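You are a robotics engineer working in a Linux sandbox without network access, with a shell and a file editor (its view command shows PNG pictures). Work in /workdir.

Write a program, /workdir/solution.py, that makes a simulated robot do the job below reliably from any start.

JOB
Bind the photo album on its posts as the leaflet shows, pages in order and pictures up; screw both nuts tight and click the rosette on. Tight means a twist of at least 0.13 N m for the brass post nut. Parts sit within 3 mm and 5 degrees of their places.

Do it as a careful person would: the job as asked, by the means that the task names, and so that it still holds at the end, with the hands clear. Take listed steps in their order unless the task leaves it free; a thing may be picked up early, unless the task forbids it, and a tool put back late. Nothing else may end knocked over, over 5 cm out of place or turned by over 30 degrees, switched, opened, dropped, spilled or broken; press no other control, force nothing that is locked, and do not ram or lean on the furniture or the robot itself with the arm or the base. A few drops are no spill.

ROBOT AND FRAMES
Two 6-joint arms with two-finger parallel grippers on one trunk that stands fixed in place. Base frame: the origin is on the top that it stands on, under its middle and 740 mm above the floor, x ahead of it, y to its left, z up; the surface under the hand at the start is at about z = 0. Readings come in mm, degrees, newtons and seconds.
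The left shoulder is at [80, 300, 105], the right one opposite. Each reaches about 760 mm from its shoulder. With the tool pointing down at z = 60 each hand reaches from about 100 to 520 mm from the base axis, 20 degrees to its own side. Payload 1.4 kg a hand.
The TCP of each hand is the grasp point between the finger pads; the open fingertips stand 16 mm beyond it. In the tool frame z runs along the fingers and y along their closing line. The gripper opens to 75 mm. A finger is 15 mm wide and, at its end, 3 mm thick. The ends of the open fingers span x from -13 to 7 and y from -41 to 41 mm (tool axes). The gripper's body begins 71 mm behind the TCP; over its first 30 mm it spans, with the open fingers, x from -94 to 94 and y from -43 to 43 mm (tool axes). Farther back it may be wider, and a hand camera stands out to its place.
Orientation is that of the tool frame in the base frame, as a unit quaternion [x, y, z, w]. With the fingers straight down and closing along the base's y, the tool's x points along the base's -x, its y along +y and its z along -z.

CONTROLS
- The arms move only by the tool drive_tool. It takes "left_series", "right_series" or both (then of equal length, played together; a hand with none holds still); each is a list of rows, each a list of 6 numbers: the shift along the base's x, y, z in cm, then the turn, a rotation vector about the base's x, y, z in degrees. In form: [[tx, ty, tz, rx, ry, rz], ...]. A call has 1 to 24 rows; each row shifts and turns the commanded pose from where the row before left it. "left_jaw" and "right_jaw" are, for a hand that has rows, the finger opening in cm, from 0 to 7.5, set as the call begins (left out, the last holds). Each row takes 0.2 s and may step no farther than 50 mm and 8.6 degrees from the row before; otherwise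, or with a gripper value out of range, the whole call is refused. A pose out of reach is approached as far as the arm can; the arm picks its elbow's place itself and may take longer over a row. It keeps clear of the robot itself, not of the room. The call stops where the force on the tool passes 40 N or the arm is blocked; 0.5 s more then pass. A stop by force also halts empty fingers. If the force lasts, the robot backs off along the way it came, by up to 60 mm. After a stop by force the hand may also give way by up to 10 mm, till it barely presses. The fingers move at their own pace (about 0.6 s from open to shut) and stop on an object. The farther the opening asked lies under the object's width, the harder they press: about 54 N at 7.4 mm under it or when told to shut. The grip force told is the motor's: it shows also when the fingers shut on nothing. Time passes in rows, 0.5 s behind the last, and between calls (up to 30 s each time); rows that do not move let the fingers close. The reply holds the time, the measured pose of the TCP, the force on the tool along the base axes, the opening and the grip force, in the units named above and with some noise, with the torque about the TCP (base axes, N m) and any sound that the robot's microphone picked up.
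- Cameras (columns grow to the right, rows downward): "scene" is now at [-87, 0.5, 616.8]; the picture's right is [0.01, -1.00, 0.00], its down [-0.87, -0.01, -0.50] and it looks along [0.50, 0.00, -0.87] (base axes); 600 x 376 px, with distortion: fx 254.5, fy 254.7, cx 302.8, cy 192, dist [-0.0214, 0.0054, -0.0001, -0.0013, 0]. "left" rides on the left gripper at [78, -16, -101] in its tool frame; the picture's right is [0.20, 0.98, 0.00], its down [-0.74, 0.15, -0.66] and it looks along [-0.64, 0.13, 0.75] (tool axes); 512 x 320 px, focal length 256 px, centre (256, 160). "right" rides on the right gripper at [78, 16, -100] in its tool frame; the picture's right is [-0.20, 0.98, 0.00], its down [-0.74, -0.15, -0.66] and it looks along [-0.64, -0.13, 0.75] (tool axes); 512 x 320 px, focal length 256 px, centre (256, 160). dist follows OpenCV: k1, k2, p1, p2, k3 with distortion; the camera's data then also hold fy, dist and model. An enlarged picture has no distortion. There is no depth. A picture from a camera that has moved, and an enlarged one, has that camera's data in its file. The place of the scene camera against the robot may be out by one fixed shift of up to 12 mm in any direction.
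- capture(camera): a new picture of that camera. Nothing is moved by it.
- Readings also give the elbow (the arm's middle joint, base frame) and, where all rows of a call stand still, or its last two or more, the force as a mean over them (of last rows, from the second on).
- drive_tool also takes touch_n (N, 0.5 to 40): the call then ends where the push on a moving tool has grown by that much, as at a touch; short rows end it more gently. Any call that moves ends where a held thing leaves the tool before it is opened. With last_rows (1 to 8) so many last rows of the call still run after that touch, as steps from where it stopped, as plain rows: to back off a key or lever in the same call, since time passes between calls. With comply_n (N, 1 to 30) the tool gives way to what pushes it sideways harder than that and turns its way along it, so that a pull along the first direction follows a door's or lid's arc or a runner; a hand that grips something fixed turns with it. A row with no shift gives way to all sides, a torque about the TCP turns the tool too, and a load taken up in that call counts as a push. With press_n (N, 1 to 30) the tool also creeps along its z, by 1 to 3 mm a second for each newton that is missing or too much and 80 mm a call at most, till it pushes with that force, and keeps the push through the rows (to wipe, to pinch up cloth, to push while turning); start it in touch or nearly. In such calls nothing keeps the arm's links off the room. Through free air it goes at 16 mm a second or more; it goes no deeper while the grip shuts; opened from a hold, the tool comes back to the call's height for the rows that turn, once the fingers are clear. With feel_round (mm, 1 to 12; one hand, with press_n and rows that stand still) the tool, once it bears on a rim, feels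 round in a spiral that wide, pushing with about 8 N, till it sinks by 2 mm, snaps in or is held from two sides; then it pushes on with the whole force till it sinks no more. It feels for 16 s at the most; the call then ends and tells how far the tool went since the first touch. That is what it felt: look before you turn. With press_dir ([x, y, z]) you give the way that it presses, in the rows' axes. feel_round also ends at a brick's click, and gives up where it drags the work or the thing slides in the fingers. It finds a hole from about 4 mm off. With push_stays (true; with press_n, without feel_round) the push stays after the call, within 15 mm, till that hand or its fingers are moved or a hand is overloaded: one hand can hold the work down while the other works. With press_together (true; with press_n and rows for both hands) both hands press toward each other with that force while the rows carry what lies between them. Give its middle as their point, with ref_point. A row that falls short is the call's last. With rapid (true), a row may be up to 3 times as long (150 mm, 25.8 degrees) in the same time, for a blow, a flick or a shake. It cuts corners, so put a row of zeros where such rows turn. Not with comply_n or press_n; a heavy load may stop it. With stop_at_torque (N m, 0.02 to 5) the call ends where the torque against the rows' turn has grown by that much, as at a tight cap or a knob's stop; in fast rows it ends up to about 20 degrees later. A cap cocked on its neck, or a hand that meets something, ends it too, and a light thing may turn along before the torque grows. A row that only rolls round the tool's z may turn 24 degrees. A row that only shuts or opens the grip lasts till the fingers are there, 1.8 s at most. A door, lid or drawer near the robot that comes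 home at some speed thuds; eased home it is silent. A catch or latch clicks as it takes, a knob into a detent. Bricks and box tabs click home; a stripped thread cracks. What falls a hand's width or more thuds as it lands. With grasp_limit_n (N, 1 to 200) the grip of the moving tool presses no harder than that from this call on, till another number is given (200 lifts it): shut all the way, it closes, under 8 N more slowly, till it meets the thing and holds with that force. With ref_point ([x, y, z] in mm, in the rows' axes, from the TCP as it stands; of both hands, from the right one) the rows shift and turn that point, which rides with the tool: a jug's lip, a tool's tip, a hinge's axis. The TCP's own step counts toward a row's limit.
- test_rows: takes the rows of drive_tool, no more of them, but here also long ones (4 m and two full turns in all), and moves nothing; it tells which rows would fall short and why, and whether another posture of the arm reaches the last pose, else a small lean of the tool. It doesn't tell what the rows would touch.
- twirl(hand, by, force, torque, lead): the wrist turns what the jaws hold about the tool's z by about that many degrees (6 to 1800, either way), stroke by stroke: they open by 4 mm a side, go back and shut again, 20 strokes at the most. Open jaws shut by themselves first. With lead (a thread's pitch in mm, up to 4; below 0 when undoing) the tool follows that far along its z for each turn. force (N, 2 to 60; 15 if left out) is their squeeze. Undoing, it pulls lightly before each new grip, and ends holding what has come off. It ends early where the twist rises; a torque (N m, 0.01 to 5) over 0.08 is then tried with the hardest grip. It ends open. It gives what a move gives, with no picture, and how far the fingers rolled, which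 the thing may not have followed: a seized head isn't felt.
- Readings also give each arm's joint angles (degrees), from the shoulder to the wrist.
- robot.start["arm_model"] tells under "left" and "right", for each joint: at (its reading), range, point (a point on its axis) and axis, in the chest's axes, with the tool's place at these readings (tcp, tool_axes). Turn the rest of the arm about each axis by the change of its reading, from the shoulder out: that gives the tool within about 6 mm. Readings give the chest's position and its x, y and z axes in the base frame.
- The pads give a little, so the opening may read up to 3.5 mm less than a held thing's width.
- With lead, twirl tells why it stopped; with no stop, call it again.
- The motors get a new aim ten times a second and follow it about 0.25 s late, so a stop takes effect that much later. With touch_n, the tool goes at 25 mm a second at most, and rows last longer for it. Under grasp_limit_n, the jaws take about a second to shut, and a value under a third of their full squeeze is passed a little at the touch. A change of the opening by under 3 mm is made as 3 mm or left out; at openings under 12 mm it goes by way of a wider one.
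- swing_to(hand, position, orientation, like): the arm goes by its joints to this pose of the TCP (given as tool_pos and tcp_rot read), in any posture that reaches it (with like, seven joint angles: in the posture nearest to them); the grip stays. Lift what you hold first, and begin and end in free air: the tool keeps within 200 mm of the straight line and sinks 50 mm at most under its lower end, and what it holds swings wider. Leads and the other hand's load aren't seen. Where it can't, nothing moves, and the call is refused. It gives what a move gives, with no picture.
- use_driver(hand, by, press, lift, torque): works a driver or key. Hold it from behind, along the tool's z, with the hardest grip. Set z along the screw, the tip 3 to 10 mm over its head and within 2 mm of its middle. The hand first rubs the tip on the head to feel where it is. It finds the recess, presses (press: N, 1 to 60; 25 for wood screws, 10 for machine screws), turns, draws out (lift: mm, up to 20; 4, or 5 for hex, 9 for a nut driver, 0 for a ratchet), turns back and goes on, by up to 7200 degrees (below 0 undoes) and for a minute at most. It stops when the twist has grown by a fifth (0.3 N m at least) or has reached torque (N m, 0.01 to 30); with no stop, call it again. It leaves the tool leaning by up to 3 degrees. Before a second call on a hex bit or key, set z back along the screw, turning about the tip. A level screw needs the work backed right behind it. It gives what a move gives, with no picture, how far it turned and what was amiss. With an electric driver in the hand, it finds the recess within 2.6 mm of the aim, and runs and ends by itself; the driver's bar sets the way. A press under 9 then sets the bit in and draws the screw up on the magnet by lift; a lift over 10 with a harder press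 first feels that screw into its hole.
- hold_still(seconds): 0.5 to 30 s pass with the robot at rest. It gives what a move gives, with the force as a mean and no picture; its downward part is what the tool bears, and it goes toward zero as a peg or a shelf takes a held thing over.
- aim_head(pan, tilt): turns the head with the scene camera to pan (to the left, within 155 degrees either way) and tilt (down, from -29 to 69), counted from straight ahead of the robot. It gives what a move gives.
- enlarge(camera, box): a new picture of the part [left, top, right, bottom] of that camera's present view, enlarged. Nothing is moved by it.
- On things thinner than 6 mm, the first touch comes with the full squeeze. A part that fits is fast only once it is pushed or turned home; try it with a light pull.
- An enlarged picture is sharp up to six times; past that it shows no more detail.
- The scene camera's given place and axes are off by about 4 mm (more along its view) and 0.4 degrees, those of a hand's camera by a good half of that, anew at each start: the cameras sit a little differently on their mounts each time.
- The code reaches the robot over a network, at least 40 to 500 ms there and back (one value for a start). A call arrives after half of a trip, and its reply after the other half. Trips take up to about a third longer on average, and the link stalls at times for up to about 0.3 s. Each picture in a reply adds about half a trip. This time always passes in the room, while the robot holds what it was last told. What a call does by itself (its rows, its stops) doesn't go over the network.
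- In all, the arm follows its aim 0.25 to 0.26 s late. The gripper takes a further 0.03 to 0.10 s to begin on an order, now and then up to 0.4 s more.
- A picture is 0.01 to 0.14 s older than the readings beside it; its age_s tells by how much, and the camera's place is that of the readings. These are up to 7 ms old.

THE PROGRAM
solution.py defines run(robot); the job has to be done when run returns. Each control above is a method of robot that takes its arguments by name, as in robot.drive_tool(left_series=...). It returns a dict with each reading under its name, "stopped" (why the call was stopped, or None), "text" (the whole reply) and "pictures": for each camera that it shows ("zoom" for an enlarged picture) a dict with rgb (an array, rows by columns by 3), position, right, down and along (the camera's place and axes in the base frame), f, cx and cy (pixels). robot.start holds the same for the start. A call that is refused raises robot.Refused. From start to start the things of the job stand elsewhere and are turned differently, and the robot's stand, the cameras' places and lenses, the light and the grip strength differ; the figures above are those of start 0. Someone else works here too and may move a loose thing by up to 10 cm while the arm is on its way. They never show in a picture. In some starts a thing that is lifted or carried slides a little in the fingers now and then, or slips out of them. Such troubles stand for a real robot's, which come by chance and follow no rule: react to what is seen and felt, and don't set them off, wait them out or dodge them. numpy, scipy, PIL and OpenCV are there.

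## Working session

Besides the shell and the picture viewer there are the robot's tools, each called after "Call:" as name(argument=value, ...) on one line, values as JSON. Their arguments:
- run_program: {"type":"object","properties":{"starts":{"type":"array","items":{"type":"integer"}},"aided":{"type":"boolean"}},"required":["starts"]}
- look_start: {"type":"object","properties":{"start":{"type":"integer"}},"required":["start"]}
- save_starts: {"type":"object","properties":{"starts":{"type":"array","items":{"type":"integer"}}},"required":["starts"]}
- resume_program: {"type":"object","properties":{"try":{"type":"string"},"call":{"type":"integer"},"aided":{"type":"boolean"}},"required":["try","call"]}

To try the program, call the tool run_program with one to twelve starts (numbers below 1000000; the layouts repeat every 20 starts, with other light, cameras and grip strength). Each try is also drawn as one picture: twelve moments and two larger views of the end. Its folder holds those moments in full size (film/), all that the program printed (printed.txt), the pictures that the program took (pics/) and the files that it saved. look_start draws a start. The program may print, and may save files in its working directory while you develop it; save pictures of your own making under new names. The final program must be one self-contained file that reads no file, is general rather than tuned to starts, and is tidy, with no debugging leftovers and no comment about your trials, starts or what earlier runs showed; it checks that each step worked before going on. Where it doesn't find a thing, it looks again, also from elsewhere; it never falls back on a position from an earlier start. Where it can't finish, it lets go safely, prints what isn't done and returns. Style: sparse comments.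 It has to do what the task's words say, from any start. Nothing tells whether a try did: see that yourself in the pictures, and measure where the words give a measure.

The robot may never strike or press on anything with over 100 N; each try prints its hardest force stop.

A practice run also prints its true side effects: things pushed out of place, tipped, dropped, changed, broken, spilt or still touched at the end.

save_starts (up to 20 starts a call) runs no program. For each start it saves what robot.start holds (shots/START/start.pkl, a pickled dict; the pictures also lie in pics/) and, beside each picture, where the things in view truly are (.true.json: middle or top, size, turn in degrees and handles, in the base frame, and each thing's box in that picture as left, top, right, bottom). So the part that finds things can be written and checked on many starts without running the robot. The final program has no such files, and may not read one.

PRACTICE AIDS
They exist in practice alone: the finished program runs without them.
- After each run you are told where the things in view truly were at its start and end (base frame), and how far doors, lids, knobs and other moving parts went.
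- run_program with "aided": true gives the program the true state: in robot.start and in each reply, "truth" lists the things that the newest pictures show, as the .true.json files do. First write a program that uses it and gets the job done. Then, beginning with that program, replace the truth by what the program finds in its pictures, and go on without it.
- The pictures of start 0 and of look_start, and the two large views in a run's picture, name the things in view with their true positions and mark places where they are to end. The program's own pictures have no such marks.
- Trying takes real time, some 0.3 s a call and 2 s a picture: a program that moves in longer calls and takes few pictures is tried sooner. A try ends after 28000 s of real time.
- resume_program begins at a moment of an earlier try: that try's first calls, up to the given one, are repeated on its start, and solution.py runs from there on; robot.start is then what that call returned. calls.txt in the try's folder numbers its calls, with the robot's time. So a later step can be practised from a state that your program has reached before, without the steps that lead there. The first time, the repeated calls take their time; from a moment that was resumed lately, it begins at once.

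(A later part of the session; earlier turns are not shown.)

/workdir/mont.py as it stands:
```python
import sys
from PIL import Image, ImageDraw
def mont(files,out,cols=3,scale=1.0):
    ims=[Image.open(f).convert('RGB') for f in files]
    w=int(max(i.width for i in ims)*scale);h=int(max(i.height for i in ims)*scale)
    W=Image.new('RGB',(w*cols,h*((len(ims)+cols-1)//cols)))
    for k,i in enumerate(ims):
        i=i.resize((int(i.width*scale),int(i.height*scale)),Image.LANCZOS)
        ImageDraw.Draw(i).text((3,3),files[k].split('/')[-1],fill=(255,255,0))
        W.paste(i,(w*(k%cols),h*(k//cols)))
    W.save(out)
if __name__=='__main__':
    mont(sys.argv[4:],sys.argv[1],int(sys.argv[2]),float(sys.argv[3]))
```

```bash
cd /workdir && cat src/4_job.py && cat src/dev.py && cat build.py
```

```text
LYING = spread((8, 8, 0.05), (0.02, 0.02, 6))
BOARD, NEST = ((-154, 208), (-282, 282)), ((-37, 37), (-84, 84))


def around(thing, margin):
    points = thing.points()
    return block(*zip(points.min(0) - margin, points.max(0) + margin))


class Job:
    def __init__(self, robot):
        self.robot, self.head = robot, Head(robot)
        self.arms = [Arm(robot, 'left'), Arm(robot, 'right')]
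        self.loose, self.stack, self.rounds, self.fitted = [], [], [], []
        self.back = self.posts = self.board = self.fixtures = None
        self.hold = self.eye = self.placer = self.berth = None
        self.disturbed, self.done = False, 0

    def other(self, arm):
        return self.arms[1 - self.arms.index(arm)]

    def nearer(self, thing):
        return min(self.arms, key=lambda arm: arm.span(thing.p))

    def landmarks(self):
        return self.loose + [self.stack[-1] if self.stack else self.back, self.posts]

    def inside_mat(self, point):
        """How far inside the mat's edge a point lies."""
        x, y, _ = carry(inv(self.board), point)
        return min(x - BOARD[0][0], BOARD[0][1] - x, y - BOARD[1][0], BOARD[1][1] - y)

    def heights(self, *without):
        """A plan of how high things stand on and round the board, in cells of 2 mm, each thing with a margin."""
        things = [t for t in self.loose + self.stack + self.rounds + self.fitted + [self.posts] if t not in without]
        pieces = self.fixtures + [carry(t.T, points) for t in things for _, points in t.shapes]
        stud = lathe([(3, thickness('cover') + STUD_HEIGHT)], STUD)
        pieces += [carry(t.T, stud) for t in self.stack if t.kind == 'cover']
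        plan = np.zeros((500, 700), np.float32)
        for points in sorted(pieces, key=lambda p: p[:, 2].max()):
            hull = cv2.convexHull(self.cells(points)[:, ::-1].copy())
            cv2.fillConvexPoly(plan, hull, points[:, 2].max())
            cv2.polylines(plan, [hull], True, points[:, 2].max(), 2)
        x, y = np.mgrid[-500:500:2, -700:700:2]
        leaflet, neighbours = 1.6 * (x - BOARD[0][1]) + 5, 45.0 * (np.abs(y) > BOARD[1][1] + 30)
        return np.maximum(plan, np.maximum(leaflet, neighbours))

    def cells(self, points):
        return np.clip(carry(inv(self.board), points)[:, :2] / 2 + (250, 350), 0, (499, 699)).round().astype(np.int32)

    def clearance(self, plan, T, hand):
        """By how much the points of a hand stay over the plan; its body is given more room than its fingers."""
        points, room = carry(T, hand), (2 + np.abs(hand[:, 0]) / 20) * (hand[:, 2] < -20)
        return (points[:, 2] - plan[tuple(self.cells(points).T)] - room).min()

    def graze(self, plan, low, high, hand):
        """A cost for coming near something on the straight way between two poses."""
        way = [nudge(low, between(low, high) * t) for t in (0.15, 0.3, 0.45, 0.6, 0.8)]
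        return max(0, 8 - min(self.clearance(plan, T, hand) for T in way)) / 2

    def confirm(self, thing, views, play=spread((8, 8, 8), (0.5, 0.5, 6))):
        """Fits a rough find in an enlarged scene picture and tells whether it is what it seemed."""
        view = next((v for v in views if v.sees(around(thing, 6)).all()), None)
        if view is None:
            view = self.head.look(around(thing, 12))
            views.append(view)
        fit = Fit([view], [thing], {thing: play}, (6, 3, 1.5, 1))
        DBG.log('confirm', thing.kind, thing.p, heading(thing.T), fit.count(), fit.edges[0].holes)  #dbg
        return fit.holds(share=0.55) and (thing.kind == 'back' or max(fit.edges[0].holes, default=0) > 0.4)

    def lay(self, thing, z):
        """Slides a flat part along the scene camera's line of sight till it lies level at that height."""
        eye = self.head.camera.p
        thing.T = shift(*(eye + (thing.p - eye) * (z - eye[2]) / (thing.p[2] - eye[2]))) @ spin(z=heading(thing.T))

    def survey(self):
        """Finds the album and the flat parts, and corrects the scene camera by their known sizes."""
        for arm in self.arms:
            arm.park(80)
        for pan in (12, 35, -15):
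            self.head.aim(pan, 55)
            xs, ys = (150, 560), (-330 + 8 * (pan - 12), 600 + 8 * (pan - 12))
            wide = self.head.look(block(xs, ys, (MAT,)))
            self.head.cast[:] = colour_cast(wide, xs, ys)
            views, self.loose = [], []
            self.back = next((t for t in spot_flat(wide, 'back', xs, ys, MAT, 4) if self.has_posts(t, views)), None)
            if self.back is None:
                continue
            xs, ys = self.back.p[0] + np.array([-220, 200]), self.back.p[1] + np.array([-300, 300])
            wide = self.head.look(block(xs, ys, (MAT,)))
            for kind in sorted(set(LEAFLET)):
                for thing in spot_flat(wide, kind, xs, ys, RAILS, LEAFLET.count(kind) + 3):
                    wanted = sum(t.kind == kind for t in self.loose) < LEAFLET.count(kind)
                    if wanted and np.linalg.norm(thing.p - self.back.p) > 40 and self.confirm(thing, views):
                        self.loose.append(thing)
            if len(self.loose) >= 6:
                break
        else:
            raise Trouble('the album and its parts were not found')
        things = self.loose + [self.back]
        for thing in things:
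            self.lay(thing, MAT if thing is self.back else RAILS)
        was = self.head.camera.T  #dbg
        free = {self.head.camera: spread((0.1, 0.1, 10), (0.5, 0.5, 0.01)), **{t: LYING for t in things}}
        Fit(views, things, free, (3, 2, 1, 1))
        self.posts = Thing('posts', self.back.T.copy())
        self.board = shift(z=-self.back.p[2]) @ level(self.back.T)
        self.fixtures = [carry(self.board, block(*BOARD, (MAT,))), carry(self.board, block(*NEST, (RAILS,)))]
        if len(self.loose) < len(LEAFLET):
            self.review()
        for thing in (t for t in self.loose if not t.astray):
            w = max(15, half_width(thing.kind) - 3)
            self.fixtures += [carry(thing.T, block((-w, w), (y - 4, y + 4), (0,))) for y in (-44, 44)]
        DBG.log('head', between(was, self.head.camera.T) * [1, 1, 1, 57.3, 57.3, 57.3], 'cast', self.head.cast)  #dbg
        for t in things + [self.posts]: DBG.log(t.kind, t.p, heading(t.T))  #dbg

    def review(self):
        """Checks that the loose flat parts still lie where they did, and looks for those that are missing."""
        wanted = LEAFLET[len(self.stack):]
        xs, ys = self.back.p[0] + np.array([-260, 210]), self.back.p[1] + np.array([-340, 340])
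        for degrees in (80, 20):
            for arm in self.arms:
                arm.park(degrees)
            views, play = [], spread((1, 1, 0.05), (0.02, 0.02, 1))
            self.loose = [t for t in self.loose if not t.astray and self.confirm(t, views, play)]
            wide = self.head.look(block(xs, ys, (MAT,)))
            for kind in sorted(set(wanted)):
                for thing in (t for z in (RAILS, MAT + 40) for t in spot_flat(wide, kind, xs, ys, z, 8)):
                    same = [t for t in self.loose if t.kind == kind]
                    if len(same) >= wanted.count(kind):
                        break
                    if self.confirm(thing, views, spread((10, 10, 15), (8, 8, 6))):
                        alike = same + [t for t in self.stack + [self.back] if HUES[t.kind] == HUES[kind]]
                        if all(np.linalg.norm((thing.p - t.p)[:2]) > 8 for t in alike):
                            thing.astray = lean(thing.T) > 3 or abs(thing.p[2] - RAILS) > 4
                            if not thing.astray:
                                self.lay(thing, RAILS)
                            self.loose.append(thing)
                            DBG.log('astray', kind, thing.p, heading(thing.T), lean(thing.T), DBG.truth(self.robot, kind))  #dbg
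            if len(self.loose) == len(wanted):
                return

    def has_posts(self, back, views):
        if not self.confirm(back, views):
            return False
        view = self.head.look(around(Thing('posts', back.T), 25))
        brass = likeness(view.colours(view.rgb), 'posts').astype(np.float32)
        near = block(np.arange(-3, 4), np.arange(-3, 4), POST_TOP - np.arange(2, 9)).reshape(49, 7, 3)
        for T in (back.T, back.T @ spin(z=180)):
            DBG.log('brass', [view.sample(brass, view.project(carry(T, near + (x, y, 0)))[0]).mean(1).max() for x, y in POSTS])  #dbg
            columns = [view.project(carry(T, near + (x, y, 0)))[0] for x, y in POSTS]
            if all(view.sample(brass, uv).mean(1).max() > 0.5 for uv in columns):
                back.T = T
                return True
        return False

    def unslip(self, view, things):
        """The parts lie parallel, so a camera's fit can slip along them; this tries other places on that line."""
        first, found = view.camera.T, []
        for y in (0, 12, -12, 24, -24, 36, -36):
            view.camera.T = shift(*self.board[:3, 1] * y) @ first
            hits, share = Fit([view], things, {view.camera: spread(10, 3)}, (7, 3, 1.5)).count()
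            found.append((hits, view.camera.T))
            if share > 0.72 or hits < 60:
                break
        view.camera.T = max(found, key=lambda f: f[0])[1]

    def locate(self, arm, view, without=None):
        """Finds the true pose of a hand's camera from the things in its view, and lets the arm learn from it."""
        things = [t for t in self.landmarks() if t is not without]
        camera, guess = view.camera, view.camera.T
        for search in ([9, 13] if arm.views == 0 else [0, 4]):
            camera.T = guess
            if search:
                swing_camera(view, things, search)
            rough = search or arm.views < 4
            if rough:
                Fit([view], things, {camera: spread(10, 3)}, (10, 6, 3))
            if arm.views < 4:
                self.unslip(view, things)
            fit = Fit([view], things, {camera: spread(5, 1.5) if rough else spread(2, 0.5)})
            DBG.log('locate', arm.side, search, fit.count())  #dbg
            if fit.holds(hits=100, share=0.45 if arm.views else 0.62):
                arm.learn_camera(camera.T, fit.covariance(camera))
                return True
            if not rough and fit.holds(hits=0, share=0.4):
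                break
        camera.T = guess
        return False

    def calibrate(self, arm):
        self.other(arm).park()
        views = []
        for x, y, yaw, tilt in ((0, 150, 90, -10), (-20, 90, 50, 0), (-60, 200, 10, -20),
                                (10, 130, 105, 5), (-90, 100, 60, -30), (40, 160, 90, -25)):
            y = arm.sign * np.clip(arm.sign * self.back.p[1] + y, 10, 400)
            T = shift(self.back.p[0] + x, y, 135) @ pointing(-arm.sign * yaw, tilt)
            for _ in range(4):
                if arm.room(arm.solve(T)) > 3:
                    arm.travel(T, 75)
                    view = arm.look()
                    if not views:
                        arm.cast[:] = colour_cast(view, *(self.back.p[:2, None] + [[-150, 180], [-270, 270]]))
                    self.locate(arm, view)
                    views.append(view)
                    break
                T = shift(-25, 0, -5) @ T
        if arm.views < 2:
            raise Trouble(f'the {arm.side} hand camera does not recognise the board')
        arm.learn_fingers(views)
        DBG.log('errors', arm.side, np.degrees(arm.errors[:6]), arm.errors[12:15], arm.errors[18:21], arm.errors[24:], 'cast', arm.cast)  #dbg


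import os, pickle, time, traceback
np.set_printoptions(suppress=True, precision=2, linewidth=200)


DEG = np.array([1, 1, 1, 57.3, 57.3, 57.3])


class _P(pickle.Pickler):
    def persistent_id(self, o):
        if isinstance(o, Recorder): return 'robot'
        if isinstance(o, type) and globals().get(o.__name__) is o: return o.__name__


def patch(job):
    Thing.doubts = 0
    for a in job.arms:
        if not hasattr(a, 'origin'):
            a.origin = (a.warp(a.zero) @ a.home - a.home)[:3, 3]
    return job


class Dbg:
    draw = None
    n = 0
    t = 0.0
    t0 = time.time()

    def log(self, *a):
        def r(x):
            if isinstance(x, (list, tuple)): return type(x)(r(y) for y in x)
            return round(float(x), 2) if isinstance(x, (float, np.floating)) else x
        print(f'[{self.n} {self.t:.0f}s {time.time() - self.t0:.0f}r]', *[r(x) for x in a])

    def save(self, job):
        if self.draw is None:
            with open(f'state{self.n}.pkl', 'wb') as f: _P(f).dump(job)
        self.log('SAVED', self.n)

    def load(self, robot):
        if RESUME and os.path.exists(f'{RESUME[0]}/state{RESUME[1]}.pkl'):
            u = pickle.Unpickler(open(f'{RESUME[0]}/state{RESUME[1]}.pkl', 'rb'))
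            u.persistent_load = lambda k: robot if k == 'robot' else globals()[k]
            self.n = RESUME[1]
            robot.calls += [None] * self.n
            return patch(u.load())

    def truth(self, robot, word):
        r = robot.calls[-1][2] if robot.calls[-1] else {}
        return [(t['centre'], t['yaw'], t['tilt']) for t in r.get('truth', []) if word in t['name']]

    def reply(self, arm, r):
        extra = {k: v for k, v in r.items() if k not in ('text', 'pictures', 'time_s', 'stopped', 'truth') and not k.startswith(('left_', 'right_', 'chest', 'head')) and 'allow' not in k and 'stops so far' not in k}
        if (r['stopped'] and 'torque grew' not in r['stopped']) or (extra and not r['stopped']):
            self.log('   reply', arm.side, r['stopped'], extra)

    def fit(self, fit, views, things):
        if self.draw is None:
            return
        for v in views:
            sc = 2
            im = np.clip(v.rgb[..., ::-1] * (0.75 + 0.45 * v.clear[..., None]), 0, 255).astype('u1')
            im = cv2.resize(im, None, fx=sc, fy=sc, interpolation=cv2.INTER_CUBIC)
            for t in things:
                for role, pts in t.shapes:
                    o = v.outline(carry(t.T, pts), 3)
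                    if o is not None:
                        for u in v.project(o[0])[0]:
                            if abs(u).max() < 3000: cv2.circle(im, tuple(((u + .5) * sc - .5).round().astype(int)), 0, (0, 255, 255), -1)
            for e in fit.edges:
                if e.view is v and len(e.uv):
                    r = e.misfit()[0]
                    for u, x in zip(e.uv, r):
                        if abs(x) > 1: cv2.circle(im, tuple(((u + .5) * sc - .5).round().astype(int)), 1, (0, 0, 255), -1)
            cv2.imwrite(f'{self.draw}/{getattr(v, "n", 0):04d}.png', im)


DBG = Dbg()
_init = View.__init__
def _i(self, *a):
    _init(self, *a); self.n = DBG.n
View.__init__ = _i


class Recorder:
    def __init__(self, robot, old=None, upto=0):
        self.robot, self.Refused = robot, robot.Refused
        self.old, self.upto = old, upto
        self.start = old[0] if old else robot.start
        self.calls = [self.start]

    def __getattr__(self, name):
        def call(**kw):
            DBG.n += 1
            if DBG.n <= self.upto:
                was, _, r = self.old[DBG.n]
                if was != name: raise SystemExit(f'replay out of step at {DBG.n}: {was} vs {name}')
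                if r.get('pictures'):
                    r = dict(r, pictures={c: dict(p, rgb=cv2.imdecode(p['rgb'], 1)) for c, p in r['pictures'].items()})
            else:
                try:
                    r = getattr(self.robot, name)(**kw)
                except self.Refused as e:
                    r = {'refused': str(e)}
            DBG.t = r.get('time_s', DBG.t)
            s = dict(r)
            if r.get('pictures'):
                s['pictures'] = {c: dict(p, rgb=cv2.imencode('.png', p['rgb'])[1]) for c, p in r['pictures'].items()} if DBG.draw is None else None
            self.calls.append((name, kw, s))
            if 'refused' in r:
                DBG.log('REFUSED', name, r['refused']); raise self.Refused(r['refused'])
            return r
        return call


_run = run
def run(robot):
    import io, sys
    old = pickle.load(open(RESUME[0] + '/rec.pkl', 'rb')) if RESUME else None
    rec = Recorder(robot, old, RESUME[1] if RESUME else 0)
    out, buf = sys.stdout, io.StringIO()
    sys.stdout = buf
    t = time.time()
    try:
        _run(rec)
    except BaseException:
        traceback.print_exc(file=buf)
    finally:
        sys.stdout = out
        pickle.dump(rec.calls, open('rec.pkl', 'wb'))
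        open('log.txt', 'w').write(buf.getvalue())
        print(buf.getvalue()[-150:], f'real {time.time() - t:.0f}s')
import sys,glob,re
final='final' in sys.argv
src=''.join(open(f).read() for f in sorted(glob.glob('/workdir/src/[0-9]_*.py')))
if final:
    src=''.join(l for l in src.splitlines(True) if '#dbg' not in l)
else:
    res=[a for a in sys.argv[1:] if ':' in a]
    for a in sys.argv[1:]:
        if a.endswith('.py'): src+='\n\n'+open(a).read()
    src+='\nRESUME = %r\n'%((f"/workdir/runs/{res[0].split(':')[0]}",int(res[0].split(':')[1])) if res else None,)
    src+=open('/workdir/src/dev.py').read()
open('/workdir/solution.py','w').write(src)
compile(src,'solution.py','exec')
```

```bash
cd /workdir && sed -n 555,670p runs/070_start270/calls.txt | cut -c1-170; ls runs/070_start270/pics | grep png | awk -F_ '$1>=550 && $1<=670' | tr '\n' ' '
```

```text
555 773.0 s enlarge
556 773.7 s enlarge
557 775.4 s drive_tool
558 775.8 s enlarge
559 776.4 s enlarge
560 778.0 s hold_still
561 778.5 s enlarge
562 779.1 s enlarge
563 780.9 s drive_tool
564 781.2 s enlarge
565 781.9 s enlarge
566 783.5 s hold_still
567 783.9 s enlarge
568 784.5 s enlarge
569 786.3 s drive_tool
570 786.7 s enlarge
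571 787.3 s enlarge
572 788.9 s hold_still
573 789.3 s enlarge
574 789.9 s enlarge
575 791.8 s drive_tool
576 792.1 s enlarge
577 792.7 s enlarge
578 794.4 s hold_still
579 794.8 s enlarge
580 795.4 s enlarge
581 797.2 s drive_tool
582 797.6 s enlarge
583 798.2 s enlarge
584 799.8 s hold_still
585 800.2 s enlarge
586 800.8 s enlarge
587 802.6 s drive_tool
588 803.0 s enlarge
589 803.5 s enlarge
590 805.2 s hold_still
591 805.6 s enlarge
592 806.2 s enlarge
593 809.1 s drive_tool
594 809.5 s enlarge
595 810.1 s enlarge
596 811.7 s hold_still
597 812.1 s enlarge
598 812.7 s enlarge
599 814.3 s hold_still
600 814.7 s enlarge
601 815.4 s enlarge
602 817.0 s hold_still
603 818.4 s hold_still
604 819.8 s hold_still
605 821.6 s drive_tool
606 824.0 s drive_tool
607 826.9 s drive_tool
608 829.1 s drive_tool
609 833.3 s drive_tool
610 834.7 s hold_still
611 835.1 s capture
612 835.6 s capture
613 837.2 s hold_still
614 838.6 s hold_still
615 841.0 s drive_tool
616 843.9 s drive_tool
617 844.3 s test_rows
618 847.5 s drive_tool
619 849.1 s drive_tool
620 850.9 s drive_tool
621 852.5 s drive_tool
622 854.0 s drive_tool
623 855.4 s hold_still
624 857.2 s drive_tool
625 859.1 s drive_tool
626 862.4 s drive_tool
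627 865.0 s drive_tool
628 868.0 s drive_tool
629 871.0 s drive_tool
630 871.4 s enlarge
631 872.0 s enlarge
632 873.1 s enlarge
633 874.9 s enlarge
634 875.5 s enlarge
635 876.1 s enlarge
636 880.3 s drive_tool
637 883.3 s drive_tool
638 883.7 s enlarge
639 884.4 s enlarge
640 885.0 s enlarge
641 887.3 s enlarge
642 887.9 s enlarge
643 888.6 s enlarge
644 891.4 s hold_still
645 892.8 s hold_still
646 894.3 s drive_tool
647 897.2 s drive_tool
648 900.2 s drive_tool
649 900.6 s enlarge
650 901.2 s enlarge
651 902.3 s enlarge
652 904.0 s enlarge
653 904.6 s enlarge
654 905.3 s enlarge
655 909.5 s drive_tool
656 912.5 s drive_tool
657 913.0 s enlarge
658 913.6 s enlarge
659 914.2 s enlarge
660 915.7 s enlarge
661 916.3 s enlarge
662 917.0 s enlarge
663 919.6 s hold_still
664 921.1 s hold_still
665 922.5 s drive_tool
666 925.5 s drive_tool
667 928.4 s drive_tool
668 928.8 s enlarge
669 929.4 s enlarge
670 930.1 s enlarge
553_zoom.png 554_zoom.png 559_left.png 561_left.png 571_right.png 572_left.png 573_zoom.png 574_zoom.png 576_zoom.png 577_zoom.png 579_zoom.png 580_zoom.png 582_zoom.png 583_zoom.png 586_zoom.png 587_zoom.png 589_zoom.png 590_zoom.png 592_zoom.png 593_zoom.png 595_zoom.png 596_zoom.png 598_zoom.png 599_zoom.png 601_zoom.png 602_zoom.png 604_zoom.png 605_zoom.png 607_zoom.png 608_zoom.png 610_zoom.png 611_zoom.png 613_zoom.png 614_zoom.png 616_zoom.png 617_zoom.png 619_zoom.png 620_zoom.png 622_zoom.png 623_zoom.png 625_zoom.png 626_zoom.png 628_zoom.png 629_zoom.png 632_zoom.png 633_zoom.png 635_zoom.png 636_zoom.png 638_zoom.png 639_zoom.png 641_zoom.png 642_zoom.png 644_zoom.png 645_zoom.png 647_zoom.png 648_zoom.png 650_zoom.png 651_zoom.png 653_zoom.png 654_zoom.png 664_right.png 665_left.png 
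```

```bash
cd /workdir && cat src/2_vision.py
```

```text
# Colours as (log red/green, log blue/green), relative to the grey mat.
HUES = dict(blue=(-0.36, 0.37), yellow=(0.19, -0.78), pink=(0.6, 0.25), green=(-0.48, -0.43), orange=(0.54, -0.6),
            cover=(-0.5, 0.03), back=(-0.5, 0.03), spacer=(0.27, -0.39), posts=(0.26, -0.8), nut=(0.28, -0.95),
            rosette=(1.05, 0.05))
RADIUS = dict(nut=10.4, rosette=13.8)
PAGES = ('blue', 'yellow', 'pink', 'green', 'orange')
PHOTO = ((-25, 9), (-67, 67))
LABELS = [((-19.3, -1), (22, 67)), ((-19.3, -1), (-67, -22))]


def half_width(kind):
    return 8.0 if kind == 'spacer' else 28.0


def thickness(kind):
    return dict(spacer=4.0, cover=5.0, back=5.0, nut=14.0, rosette=12.0).get(kind, 3.0)


def holes(kind):
    return POSTS - [20.0 * (kind == 'spacer'), 0]


def shapes(kind):
    """Convex pieces whose outlines show in a picture: the 'body', an 'inlay' of other colour, or a 'hole'."""
    if kind == 'posts':
        tip = [(2.4, POST_TOP - 10), (2.4, POST_TOP - 1.5), (1.4, POST_TOP)]
        return [('tip', lathe(tip, at, 16)) for at in POSTS]
    if kind == 'nut':
        head, collar = lathe([(10.25, 5), (10.25, 13.2), (9.5, 14)]), lathe([(6, 0), (6, 5)])
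        return [('body', head), ('body', collar), ('hole', lathe([(2.7, 14)], n=16))]
    if kind == 'rosette':
        return [('body', lathe([(14.1, 2), (14.1, 9), (11, 12)], n=12))]
    w, t = half_width(kind), thickness(kind)
    out = [('body', block((-w, w), (-75, 75), (0, t)))]
    if kind != 'back':
        out += [('hole', lathe([(3.1, t)], at, 24)) for at in holes(kind)]
    if kind in PAGES:
        out.append(('inlay', block(*PHOTO, (t, t + 4))))
    if kind == 'cover':
        out += [('inlay', block(*label, (t + 0.3,))) for label in LABELS]
    return out


def chroma(rgb):
    log = np.log(np.maximum(rgb, 0) + 6)
    return np.stack([log[..., 0] - log[..., 1], log[..., 2] - log[..., 1]], -1)


def likeness(colours, kind, pale=1.0):
    """0 to 1: how well chroma values fit a kind's hue, with more room in saturation than in tint."""
    hue, richest = np.array(HUES[kind]), 1.75 if kind == 'spacer' else 2.1
    size = np.linalg.norm(hue)
    along = colours @ hue / size ** 2
    across = colours @ np.array([-hue[1], hue[0]]) / size / (0.05 + 0.2 * size)
    saturation = np.clip((along / pale - 0.35) / 0.35, 0, 1) * np.clip((richest - along) / 0.5, 0, 1)
    return saturation * np.exp(-0.5 * across ** 2)


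class Thing:
    def __init__(self, kind, T):
        self.kind, self.T = kind, T
        self.shapes = shapes(kind) if kind in HUES else []
        self.views, self.doubts, self.astray = [], 0, False

    @property
    def p(self):
        return self.T[:3, 3]

    def points(self):
        return carry(self.T, np.vstack([points for _, points in self.shapes]))


class View:
    """A picture. Its camera is a Thing that several views may share."""

    def __init__(self, picture, camera, cast):
        self.rgb = picture['rgb'].astype(np.float32)
        self.f, self.centre = picture['f'], np.array([picture['cx'], picture['cy']], float)
        self.camera, self.cast = camera, cast
        self.size = np.array(self.rgb.shape[1::-1])
        self.clear = np.ones(self.rgb.shape[:2], np.float32)

    def project(self, points):
        q = (points - self.camera.p) @ self.camera.T[:3, :3]
        return q[..., :2] / np.maximum(q[..., 2:], 1) * self.f + self.centre - 0.5, q[..., 2]

    def sample(self, image, uv):
        grid = uv.reshape(len(uv), -1, 2).astype(np.float32)
        return cv2.remap(image, grid, None, cv2.INTER_LINEAR).reshape(uv.shape[:-1] + image.shape[2:])

    def sees(self, points):
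        uv, depth = self.project(np.atleast_2d(points))
        return (self.sample(self.clear, uv) > 0.99) & (depth > 15)

    def hide(self, points, margin=3):
        uv, depth = self.project(points)
        if depth.max() > 10:
            hull = cv2.convexHull(np.clip(uv, -8000, 8000).round().astype(np.int32))
            cv2.fillConvexPoly(self.clear, hull, 0)
            cv2.polylines(self.clear, [hull], True, 0, 2 * margin)

    def colours(self, rgb):
        return chroma(rgb) - self.cast

    def margin(self, thing):
        """The colours along a flat part's top by its holes, as far as they are in sight."""
        w = half_width(thing.kind)
        X = carry(thing.T, block((w - 12, w - 8, w - 4), np.linspace(-70, 70, 15), (thickness(thing.kind),)))
        return self.colours(self.sample(self.rgb, self.project(X)[0]))[self.sees(X)]

    def sheen(self, thing):
        """How much of its saturation a flat part's top keeps; seen at a slant it pales."""
        colours, hue = self.margin(thing), np.array(HUES[thing.kind])
        return 1.0 if len(colours) < 6 else float(np.clip(np.percentile(colours @ hue, 35) / (hue @ hue), 0.3, 1))

    def shows(self, thing):
        """Whether a flat part's own colour is seen where it is thought to be."""
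        like = likeness(self.margin(thing), thing.kind, self.sheen(thing))
        DBG.log('   shows', thing.kind, len(like), like.sum() / max(1, len(like)))  #dbg
        return like.sum() > 0.45 * max(len(like), 6)

    def backdrop(self, kind, centre):
        """How pale a round part may be taken to be, given what surrounds it; its sides mirror that."""
        uv = self.project(centre + carry(pose(R=self.camera.T[:3, :3]), lathe([(RADIUS[kind] + 8, 0)])))[0]
        hue = np.array(HUES[kind])
        along = self.colours(self.sample(self.rgb, uv)) @ hue / (hue @ hue)
        return 0.42 + 1.8 * np.clip(np.percentile(along, 75), 0, 0.3)

    def plan(self, xs, ys, z):
        """The picture laid flat on a level plane (rows along x, columns along y), and where it is valid."""
        uv, depth = self.project(np.stack([*np.meshgrid(xs, ys, indexing='ij'), np.full((len(xs), len(ys)), z)], -1))
        return self.sample(self.rgb, uv), self.sample(self.clear, uv) * (depth > 15)

    def outline(self, points, step):
        """Points along the outline of a convex piece, their outward normals in the picture, and their segments."""
        uv, depth = self.project(points)
        if depth.min() < 5 or (uv.max(0) < 0).any() or (uv.min(0) > self.size).any():
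            return None
        a = cv2.convexHull(uv.astype(np.float32), returnPoints=False)[:, 0]
        b = np.roll(a, -1)
        length = np.linalg.norm(uv[b] - uv[a], axis=1) + 1e-9
        ends = np.cumsum(length)
        step = np.clip(ends[-1] / 20, 1.0, step)
        s = np.arange(step / 2, ends[-1], max(step, ends[-1] / 600))
        k = np.searchsorted(ends, s)
        t = 1 - (ends[k] - s) / length[k]
        if len(points) <= 8:
            straight = np.minimum(t, 1 - t) * length[k] > 2
            k, t = k[straight], t[straight]
        a, b = a[k], b[k]
        t = t * depth[a] / (t * depth[a] + (1 - t) * depth[b])
        normal = unit(uv[b] - uv[a]) @ np.array([[0, -1], [1, 0]])
        normal *= np.sign(((uv[a] - uv.mean(0)) * normal).sum(1))[:, None]
        return points[a] + (points[b] - points[a]) * t[:, None], normal, a, b


class Edges:
    """Where the outlines of one thing are found in one view."""

    def __init__(self, view, thing, reach):
        self.view, self.thing = view, thing
        rows, self.tried, self.holes = [np.zeros((0, 8))], 0, []
        self.pales = (0.42, 1.1) if thing.kind in RADIUS else (1.0,) if thing.kind == 'posts' else (view.sheen(thing),)
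        for role, local in thing.shapes:
            points = carry(thing.T, local)
            found = view.outline(points, 4.0)
            if found is None or (role in ('hole', 'inlay') and (view.camera.p - thing.p) @ thing.T[:3, 2] < 0):
                continue
            X, normal, a, b = found
            low = np.maximum(local[a, 2], local[b, 2]) < local[:, 2].min() + 0.01
            low &= np.ptp(local[:, 2]) > 0
            keep = view.sees(X) & ~(low & (role == 'tip')) if len(X) else np.zeros(0, bool)
            if keep.sum() < 4:
                continue
            X, normal, low = X[keep], normal[keep] * (1 if role in ('body', 'tip') else -1), low[keep]
            uv, depth = view.project(X)
            span = min(reach, 3.0) if role == 'hole' else reach
            offset, good = self.search(uv, normal, np.clip(span * view.f / np.median(depth), 2, 40), role)
            weight = np.where(low, 0.3, 1.0) * dict(tip=2.0, hole=1.5).get(role, 1.0)
            rows.append(np.c_[carry(inv(thing.T), X), uv + normal * offset[:, None], normal, weight][good])
            self.tried += len(X)
            if role == 'hole':
                self.holes.append(good.mean())
        rows = np.vstack(rows)
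        self.local, self.uv, self.normal, self.weight = rows[:, :3], rows[:, 3:5], rows[:, 5:7], rows[:, 7]

    def search(self, uv, normal, span, role):
        view = self.view
        s = np.arange(-np.ceil(span) - 3, np.ceil(span) + 3.1, 0.5)
        tangent = normal[:, ::-1] * [1, -1]
        grid = (uv[:, None, None] + normal[:, None, None] * s[:, None, None]
                + tangent[:, None, None] * np.array([-1.0, 0, 1])[:, None])
        rgb, clear = view.sample(view.rgb, grid).mean(2), view.sample(view.clear, grid).min(2) > 0.99
        like = np.mean([likeness(view.colours(rgb), self.thing.kind, pale) for pale in self.pales], 0)
        if role == 'hole':
            light = np.log(rgb.sum(2) + 18)
            like = like * np.exp(-0.5 * ((light - np.median(light[:, :4])) / 0.14) ** 2)
        inner, outer = (rgb[:, 1:-11] + rgb[:, 3:-9]) / 2, (rgb[:, 9:-3] + rgb[:, 11:-1]) / 2
        visible = clear[:, 1:-11] & clear[:, 11:-1]
        step = (like[:, 1:-11] + like[:, 3:-9] - like[:, 9:-3] - like[:, 11:-1]) / 2 * visible
        change, s = rgb[:, 5:-7] - rgb[:, 7:-5], s[6:-6]
        slope = np.maximum((change * unit(inner - outer)).sum(2), 0)
        best = (np.maximum(step, 0) ** 2 * np.sqrt(slope) * np.exp(-0.5 * (s / span) ** 2)).argmax(1)
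        each = np.arange(len(uv))
        slope = np.maximum((change * unit(inner - outer)[each, best][:, None]).sum(2), 0) ** 2
        offset = s[best]
        for _ in range(2):
            w = slope * np.exp(-0.5 * (s - offset[:, None]) ** 2 / 1.2 ** 2) + 1e-12
            offset = (w * s).sum(1) / w.sum(1)
        return offset, (step[each, best] > 0.35) & (np.abs(offset - s[best]) < 2)

    def misfit(self):
        """Distances in pixels, their slopes against a shift of the points, the points, and pixels per mm."""
        view = self.view
        X = carry(self.thing.T, self.local)
        uv, depth = view.project(X)
        flat = (uv + 0.5 - view.centre) / view.f
        slope = np.c_[self.normal, -(self.normal * flat).sum(1)] @ view.camera.T[:3, :3].T * (view.f / depth)[:, None]
        return ((uv - self.uv) * self.normal).sum(1), slope, X, view.f / depth

    def hits(self):
        r, _, _, scale = self.misfit()
        return int((np.abs(r) < np.maximum(1.0, 0.6 * scale)).sum())


class Fit:
    """Moves the free things (cameras or parts, each with a prior covariance) till the outlines match the views."""

    def __init__(self, views, things, free, reaches=(4, 2, 1, 1)):
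        self.slot = {thing: slice(6 * i, 6 * i + 6) for i, thing in enumerate(free)}
        first = {thing: thing.T.copy() for thing in free}
        for reach in reaches:
            self.edges = [Edges(view, thing, reach) for view in views for thing in things]
            for _ in range(4):
                H, g = np.zeros((6 * len(free),) * 2), np.zeros(6 * len(free))
                for thing, k in self.slot.items():
                    H[k, k] = np.linalg.inv(free[thing])
                    g[k] = H[k, k] @ between(first[thing], thing.T)
                for edges in self.edges:
                    if len(edges.uv) < 4:
                        continue
                    r, slope, X, scale = edges.misfit()
                    J = np.zeros((len(r), len(g)))
                    for thing, sign in ((edges.thing, 1), (edges.view.camera, -1)):
                        if thing in self.slot:
                            J[:, self.slot[thing]] = sign * np.c_[slope, np.cross(X - thing.p, slope)]
                    soft = np.maximum(0.5, 0.25 * reach * scale)
                    w = edges.weight / (1 + (r / soft) ** 2) / (1 + soft ** 2) * 0.8
                    H += J.T @ (J * w[:, None])
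                    g += J.T @ (w * r)
                d = -np.linalg.solve(H, g) if free else g
                for thing, k in self.slot.items():
                    thing.T = nudge(thing.T, d[k])
        self.cov = np.linalg.inv(H) if free else H
        DBG.fit(self, views, things)  #dbg

    def covariance(self, thing):
        return self.cov[self.slot[thing], self.slot[thing]]

    def count(self, thing=None, view=None):
        """How many outline points were found where they belong, and which share that is of those in sight."""
        chosen = [e for e in self.edges if thing in (None, e.thing) and view in (None, e.view)]
        hits = sum(e.hits() for e in chosen)
        return hits, hits / max(1, sum(e.tried for e in chosen))

    def holds(self, thing=None, view=None, hits=30, share=0.5):
        n, part = self.count(thing, view)
        return n >= hits and part >= share


def stencil(kind, yaw, mm):
    """Weights that add up a flat part's colour where it belongs and take it off around it and on its inlays."""
    k = np.arange(-86, 86.1, mm)
    x, y = np.moveaxis(np.stack(np.meshgrid(k, k, indexing='ij'), -1) @ spin(z=yaw)[:2, :2], -1, 0)
    w = half_width(kind)
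    body = (np.abs(x) < w) & (np.abs(y) < 75)
    rim = (np.abs(x) < w + 9) & (np.abs(y) < 84) & ~((np.abs(x) < w + 3) & (np.abs(y) < 78))
    inlay = np.zeros_like(body)
    for xs, ys in [PHOTO] if kind in PAGES else LABELS if kind == 'cover' else []:
        inlay |= (x > xs[0]) & (x < xs[1]) & (y > ys[0]) & (y < ys[1])
    body &= ~inlay
    return (body / body.sum() - rim / rim.sum() - 0.7 * inlay / max(1, inlay.sum())).astype(np.float32)


def spot_flat(view, kind, xs, ys, z, most, mm=2.0):
    """Rough poses of flat parts of one kind within a region, best first."""
    xs, ys = np.arange(xs[0] - 90, xs[1] + 90, mm), np.arange(ys[0] - 90, ys[1] + 90, mm)
    rgb, clear = view.plan(xs, ys, z + thickness(kind))
    like = (likeness(view.colours(rgb), kind) * clear).astype(np.float32)
    yaws = np.arange(-84, 96, 6) if kind in ('spacer', 'back') else np.arange(-174, 186, 6)
    best, which = np.full(like.shape, -1.0, np.float32), np.zeros(like.shape)
    for yaw in yaws:
        score = cv2.filter2D(like, -1, stencil(kind, yaw, mm), borderType=cv2.BORDER_CONSTANT)
        which[score > best] = yaw
        best = np.maximum(best, score)
    edge = int(88 / mm)
    best[:edge], best[-edge:], best[:, :edge], best[:, -edge:] = -1, -1, -1, -1
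    X, Y = np.meshgrid(xs, ys, indexing='ij')
    found = []
    while len(found) < most and best.max() > 0.2:
        i = np.unravel_index(best.argmax(), best.shape)
        T = shift(X[i], Y[i], z) @ spin(z=which[i])
        found.append(Thing(kind, T))
        local = np.abs(np.stack([X - X[i], Y - Y[i]], -1) @ T[:2, :2])
        best[(local[..., 0] < 1.6 * half_width(kind)) & (local[..., 1] < 100)] = -1
    return found


def spot_round(view, kind, xs, ys, z):
    """Rough middles of the nuts or rosettes within a region, best first."""
    xs, ys, r = np.arange(xs[0] - 20, xs[1] + 20.0), np.arange(ys[0] - 20, ys[1] + 20.0), RADIUS[kind]
    rgb, clear = view.plan(xs, ys, z)
    like = likeness(view.colours(cv2.GaussianBlur(rgb, (0, 0), 1)), kind, 1.1 if kind == 'nut' else 0.85) * clear
    out = np.hypot(*np.mgrid[-25:26, -25:26])
    disc, ring = out < r - 1, (out > r + 6) & (out < r + 10)
    weights = disc / disc.sum() - 1.5 * ring / ring.sum()
    score = cv2.filter2D(like.astype(np.float32), -1, weights, borderType=cv2.BORDER_CONSTANT)
    found = []
    while score.max() > 0.4 and len(found) < 8:
        i, j = np.unravel_index(score.argmax(), score.shape)
        found.append(np.array([xs[i], ys[j], z]))
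        cv2.circle(score, (int(j), int(i)), int(1.8 * r), 0, -1)
    return found


def middle(thing):
    return carry(thing.T, (0, 0, 9.5 if thing.kind == 'nut' else 6))


def round_part(kind, centre, axis):
    side = unit(np.cross(axis, (0.01, 1, 0.02)))
    thing = Thing(kind, pose(R=np.c_[side, np.cross(axis, side), axis]))
    thing.T = shift(*(centre - middle(thing))) @ thing.T
    return thing


class Patch:
    """The bit of a view round a nut or rosette, at 3 pixels a mm, to try silhouettes on."""

    def __init__(self, view, kind, centre):
        self.view = view
        self.uv, depth = view.project(centre)
        self.scale = 3 * depth / view.f
        grid = self.uv + np.stack(np.mgrid[-90:91, -90:91][::-1], -1) / self.scale
        self.rgb = view.sample(cv2.GaussianBlur(view.rgb, (0, 0), 0.6), grid)
        self.light = np.log(self.rgb.sum(2) + 18)
        self.detail = np.abs(cv2.GaussianBlur(self.light, (0, 0), 0.7) - cv2.GaussianBlur(self.light, (0, 0), 1.4))
        like = likeness(view.colours(self.rgb), kind, view.backdrop(kind, centre))
        self.like = ((like - 0.5) * view.sample(view.clear, grid)).astype(np.float32)

    def pixels(self, points):
        return (self.view.project(points)[0] - self.uv) * self.scale + 90

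    def match(self, thing, play):
        """Area in square mm that speaks for a pose, when its silhouette may shift by some mm; and that shift."""
        mask, n = np.zeros((181, 181), np.float32), int(3 * play)
        for _, points in thing.shapes:
            hull = cv2.convexHull((16 * self.pixels(carry(thing.T, points))).astype(np.int32))
            cv2.fillConvexPoly(mask, hull, 1, shift=4)
        score = cv2.matchTemplate(self.like, mask[n:181 - n, n:181 - n], cv2.TM_CCORR)
        return score.max() / 9, (np.array(cv2.minMaxLoc(score)[3]) - n) / 3

    def rings(self, image, thing, z, *radii):
        """For each set of radii, the image's values on those circles round a part's axis."""
        offset = 3 * self.match(thing, 3)[1]
        circles = [carry(thing.T, lathe([(r, z) for r in group], n=64)) for group in radii]
        return [self.view.sample(image, offset + self.pixels(points)) for points in circles]

    def shows_top(self, thing):
        """Above 0 if the face seen is the top: a nut's is plain, without a collar; the rosette's has no hole."""
        if thing.kind == 'rosette':
            inner, outer = self.rings(self.light, thing, thickness('rosette'), (0.5, 1, 1.5), (5, 6))
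            return 5 * (inner.mean() - outer.mean()) + 1.5
        return 2 * np.log(0.024 / np.percentile(self.rings(self.detail, thing, thickness('nut'), (5, 5.5, 6, 6.5)), 95))

    def shows_bore(self, nut, z):
        """How much darker it is where the bore should open than round it."""
        inner, outer = self.rings(self.light, nut, z, (0.5, 1.3), (4, 5))
        return np.median(outer) - inner.mean()


def axis_of(patches, kind, centre, leans):
    """The axis of a round part that explains its silhouettes and end faces: plumb, or at one of the leans."""
    def outline(axis):
        return np.mean([patch.match(round_part(kind, centre, axis), 8)[0] for patch in patches])

    def face(patch, axis):
        facing = unit(patch.view.camera.p - centre) @ axis
        score = 0
        if abs(facing) > 0.6:
            top = patch.shows_top(round_part(kind, centre, np.sign(facing) * axis))
            score += np.clip(top, -1.5, 2) if facing > 0 else np.clip(-top, -2, 0.5)
        if abs(facing) > 0.4 and kind == 'nut':
            bore = patch.shows_bore(round_part(kind, centre, axis), thickness(kind) * (facing > 0))
            score += np.clip(7 * bore - 2, -2, 2)
        return score

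    def merit(axis):
        plumb = (0.01 if len(leans) > 3 else 0.02 if kind == 'nut' else 0.04) * (abs(axis[2]) == 1)
        return outline(axis) * (1 + plumb / len(patches) ** 0.7) + 3 * np.mean([face(patch, axis) for patch in patches])

    def leaning(angle, azimuth):
        return (spin(z=azimuth) @ spin(y=angle))[:3, 2]

    angle, azimuth = max(((a, b) for a in leans for b in range(0, 360, 15)), key=lambda k: merit(leaning(*k)))
    play = (-6, 0, 6) if len(leans) > 3 else (0,)
    axis = max((leaning(angle + a, azimuth + b) for a in play for b in range(-9, 10, 3)), key=merit)
    axes = [UP, -UP, axis]
    DBG.log('   axis', axis, np.array([merit(a) for a in axes]))  #dbg
    return max(axes, key=merit)


def read_round(kind, views, centre, leans):
    """The pose of a nut or rosette, its axis from all the views and its place from the last; None if it isn't one."""
    for _ in range(2):
        patches = [Patch(view, kind, centre) for view in views]
        thing = round_part(kind, centre, axis_of(patches, kind, centre, leans))
        turned = [thing.T @ spin(z=a) for a in range(0, 30, 3)]
        thing.T = max(turned, key=lambda T: patches[-1].match(Thing(kind, T), 8)[0])
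        fit = Fit(views[-1:], [thing], {thing: spread(5, 0.1)}, (5, 2.5, 1.2, 1))
        centre = middle(thing)
    area = patches[-1].match(thing, 2)[0]
    DBG.log('   round', kind, centre, thing.T[:3, 2], fit.count(), area)  #dbg
    return thing if fit.holds(hits=10, share=0.3) and area > 0.55 * RADIUS[kind] ** 2 else None


def swing_camera(view, things, degrees):
    """Coarse search for the turn of a camera that lays the things' colours on their models."""
    colours = view.colours(cv2.GaussianBlur(view.rgb, (0, 0), 1))
    a = np.radians(np.arange(-degrees, degrees + 0.1, 0.7))
    turns = view.camera.T[:3, :3] @ Rotation.from_rotvec(block(a, a, a[::3])).as_matrix()
    score = np.zeros(len(turns))
    for thing in things:
        if thing.kind in LEAFLET + ['back']:
            like = (likeness(colours, thing.kind) * view.clear).astype(np.float32)
            like, w, ys = cv2.GaussianBlur(like, (0, 0), 1.5), half_width(thing.kind), np.linspace(-70, 70, 8)
            probes = ((3 - w, w - 4), ys, 1), ((-w - 7, w + 7), ys, -0.8), ((0,), (-71, 71), 2), ((0,), (-83, 83), -2)
            for xs, along, weight in probes:
                q = np.einsum('nj,kji->kni', carry(thing.T, block(xs, along, (3,))) - view.camera.p, turns)
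                uv = q[..., :2] / np.maximum(q[..., 2:], 1) * view.f + view.centre
                score += weight * view.sample(like, uv).sum(1)
    view.camera.T = pose(view.camera.p, turns[score.argmax()])


def picture_pose(picture):
    axes = np.array([picture['right'], picture['down'], picture['along']]).T
    return pose(picture['position'], Rotation.from_matrix(axes).as_matrix())


def frame(T, f, centre, size, points, most=6.0):
    """The box to enlarge so that it holds the points."""
    q = carry(inv(T), points)
    uv = q[:, :2] / np.maximum(q[:, 2:], 10) * f + centre
    low, high = np.clip(uv.min(0), 0, size), np.clip(uv.max(0), 0, size)
    half = size / 2 * np.clip(((high - low) / size).max(), 1 / most, 0.9)
    middle = np.clip((low + high) / 2, half, size - half)
    return [int(round(v)) for v in (*(middle - half), *(middle + half))]


class Head:
    """The scene camera. Once aimed it stays put, so one corrected pose serves for all its pictures."""

    def __init__(self, robot):
        self.robot, self.cast = robot, np.zeros(2)

    def aim(self, pan, tilt):
        self.robot.aim_head(pan=pan, tilt=tilt)
        self.robot.hold_still(seconds=0.5)
        picture = self.robot.capture(camera='scene')['pictures']['scene']
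        self.camera = Thing('camera', picture_pose(picture))
        self.lens = picture['f'], np.array([picture['cx'], picture['cy']]), np.array(picture['rgb'].shape[1::-1])

    def look(self, points):
        box = frame(self.camera.T, *self.lens, points)
        return View(self.robot.enlarge(camera='scene', box=box)['pictures']['zoom'], self.camera, self.cast)


def colour_cast(view, xs, ys):
    """Chroma of the grey mat, taken as the commonest nearly neutral colour in a region."""
    rgb, clear = view.plan(np.arange(*xs, 4.0), np.arange(*ys, 4.0), MAT)
    rgb = rgb[(clear > 0.99) & (rgb.mean(-1) > 60) & (rgb.max(-1) < 245)]
    colours, cast = chroma(rgb), np.zeros(2)
    for width in (0.15, 0.1, 0.06):
        near = np.linalg.norm(colours - cast, axis=1) < width
        if near.sum() > 50:
            cast = np.median(colours[near], axis=0)
    return cast
```

```bash
cd /workdir && cd runs/070_start270/pics && python3 /workdir/mont.py /tmp/m.png 3 1.0 573_zoom.png 574_zoom.png 572_left.png 589_zoom.png 590_zoom.png 604_zoom.png 605_zoom.png 625_zoom.png 626_zoom.png 641_zoom.png 642_zoom.png 647_zoom.png && python3 -c "
from PIL import Image; print(Image.open('/tmp/m.png').size)"
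```

```text
(1800, 1508)
```

View /tmp/m.png

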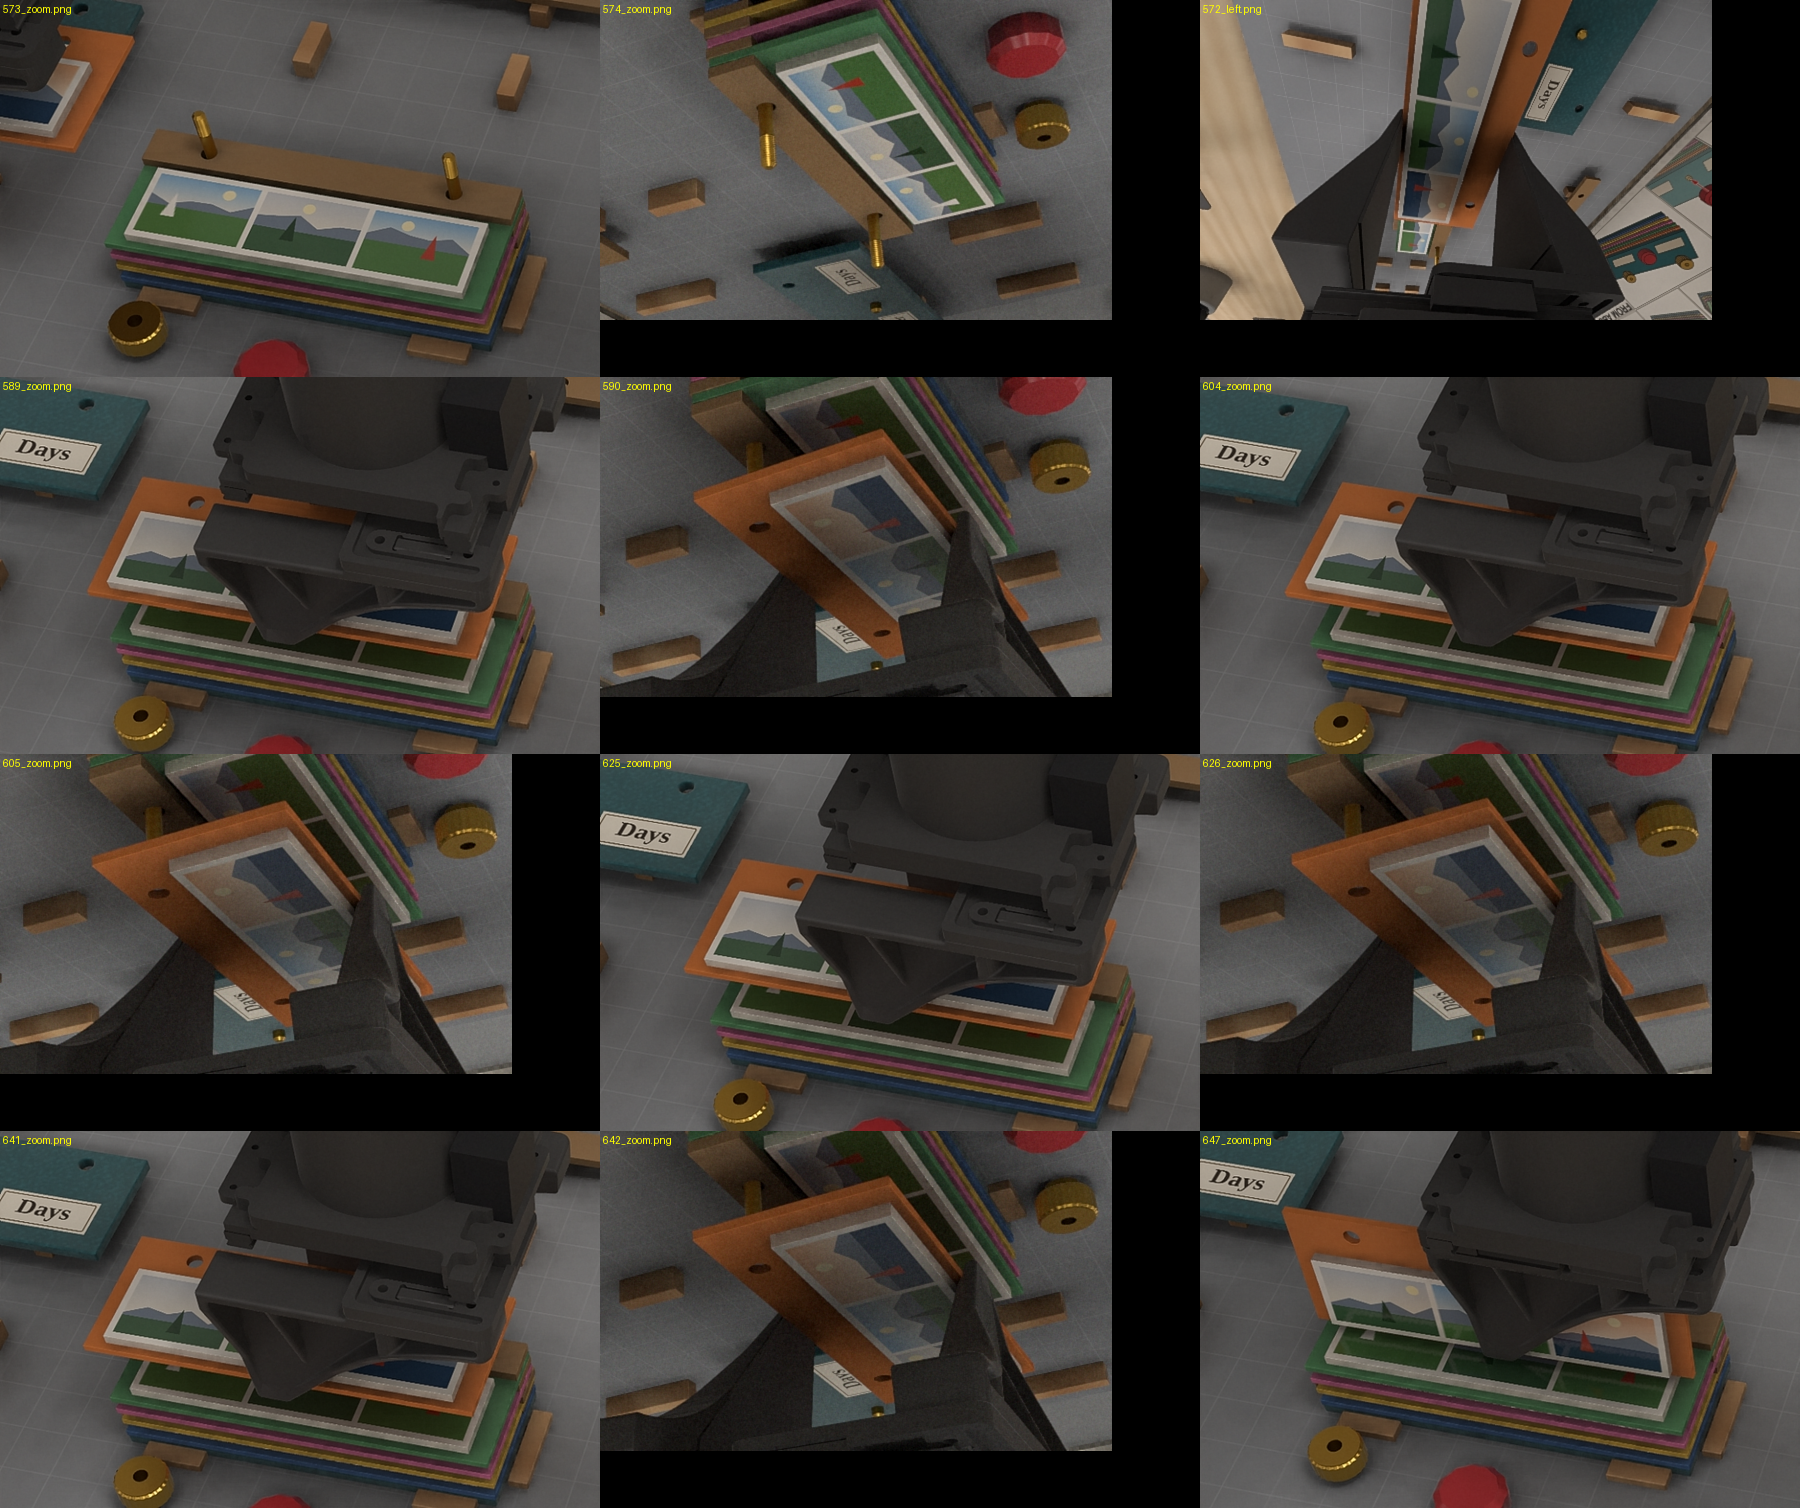

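```bash
cd /workdir && python3 build.py
```

```text
(no output)
```

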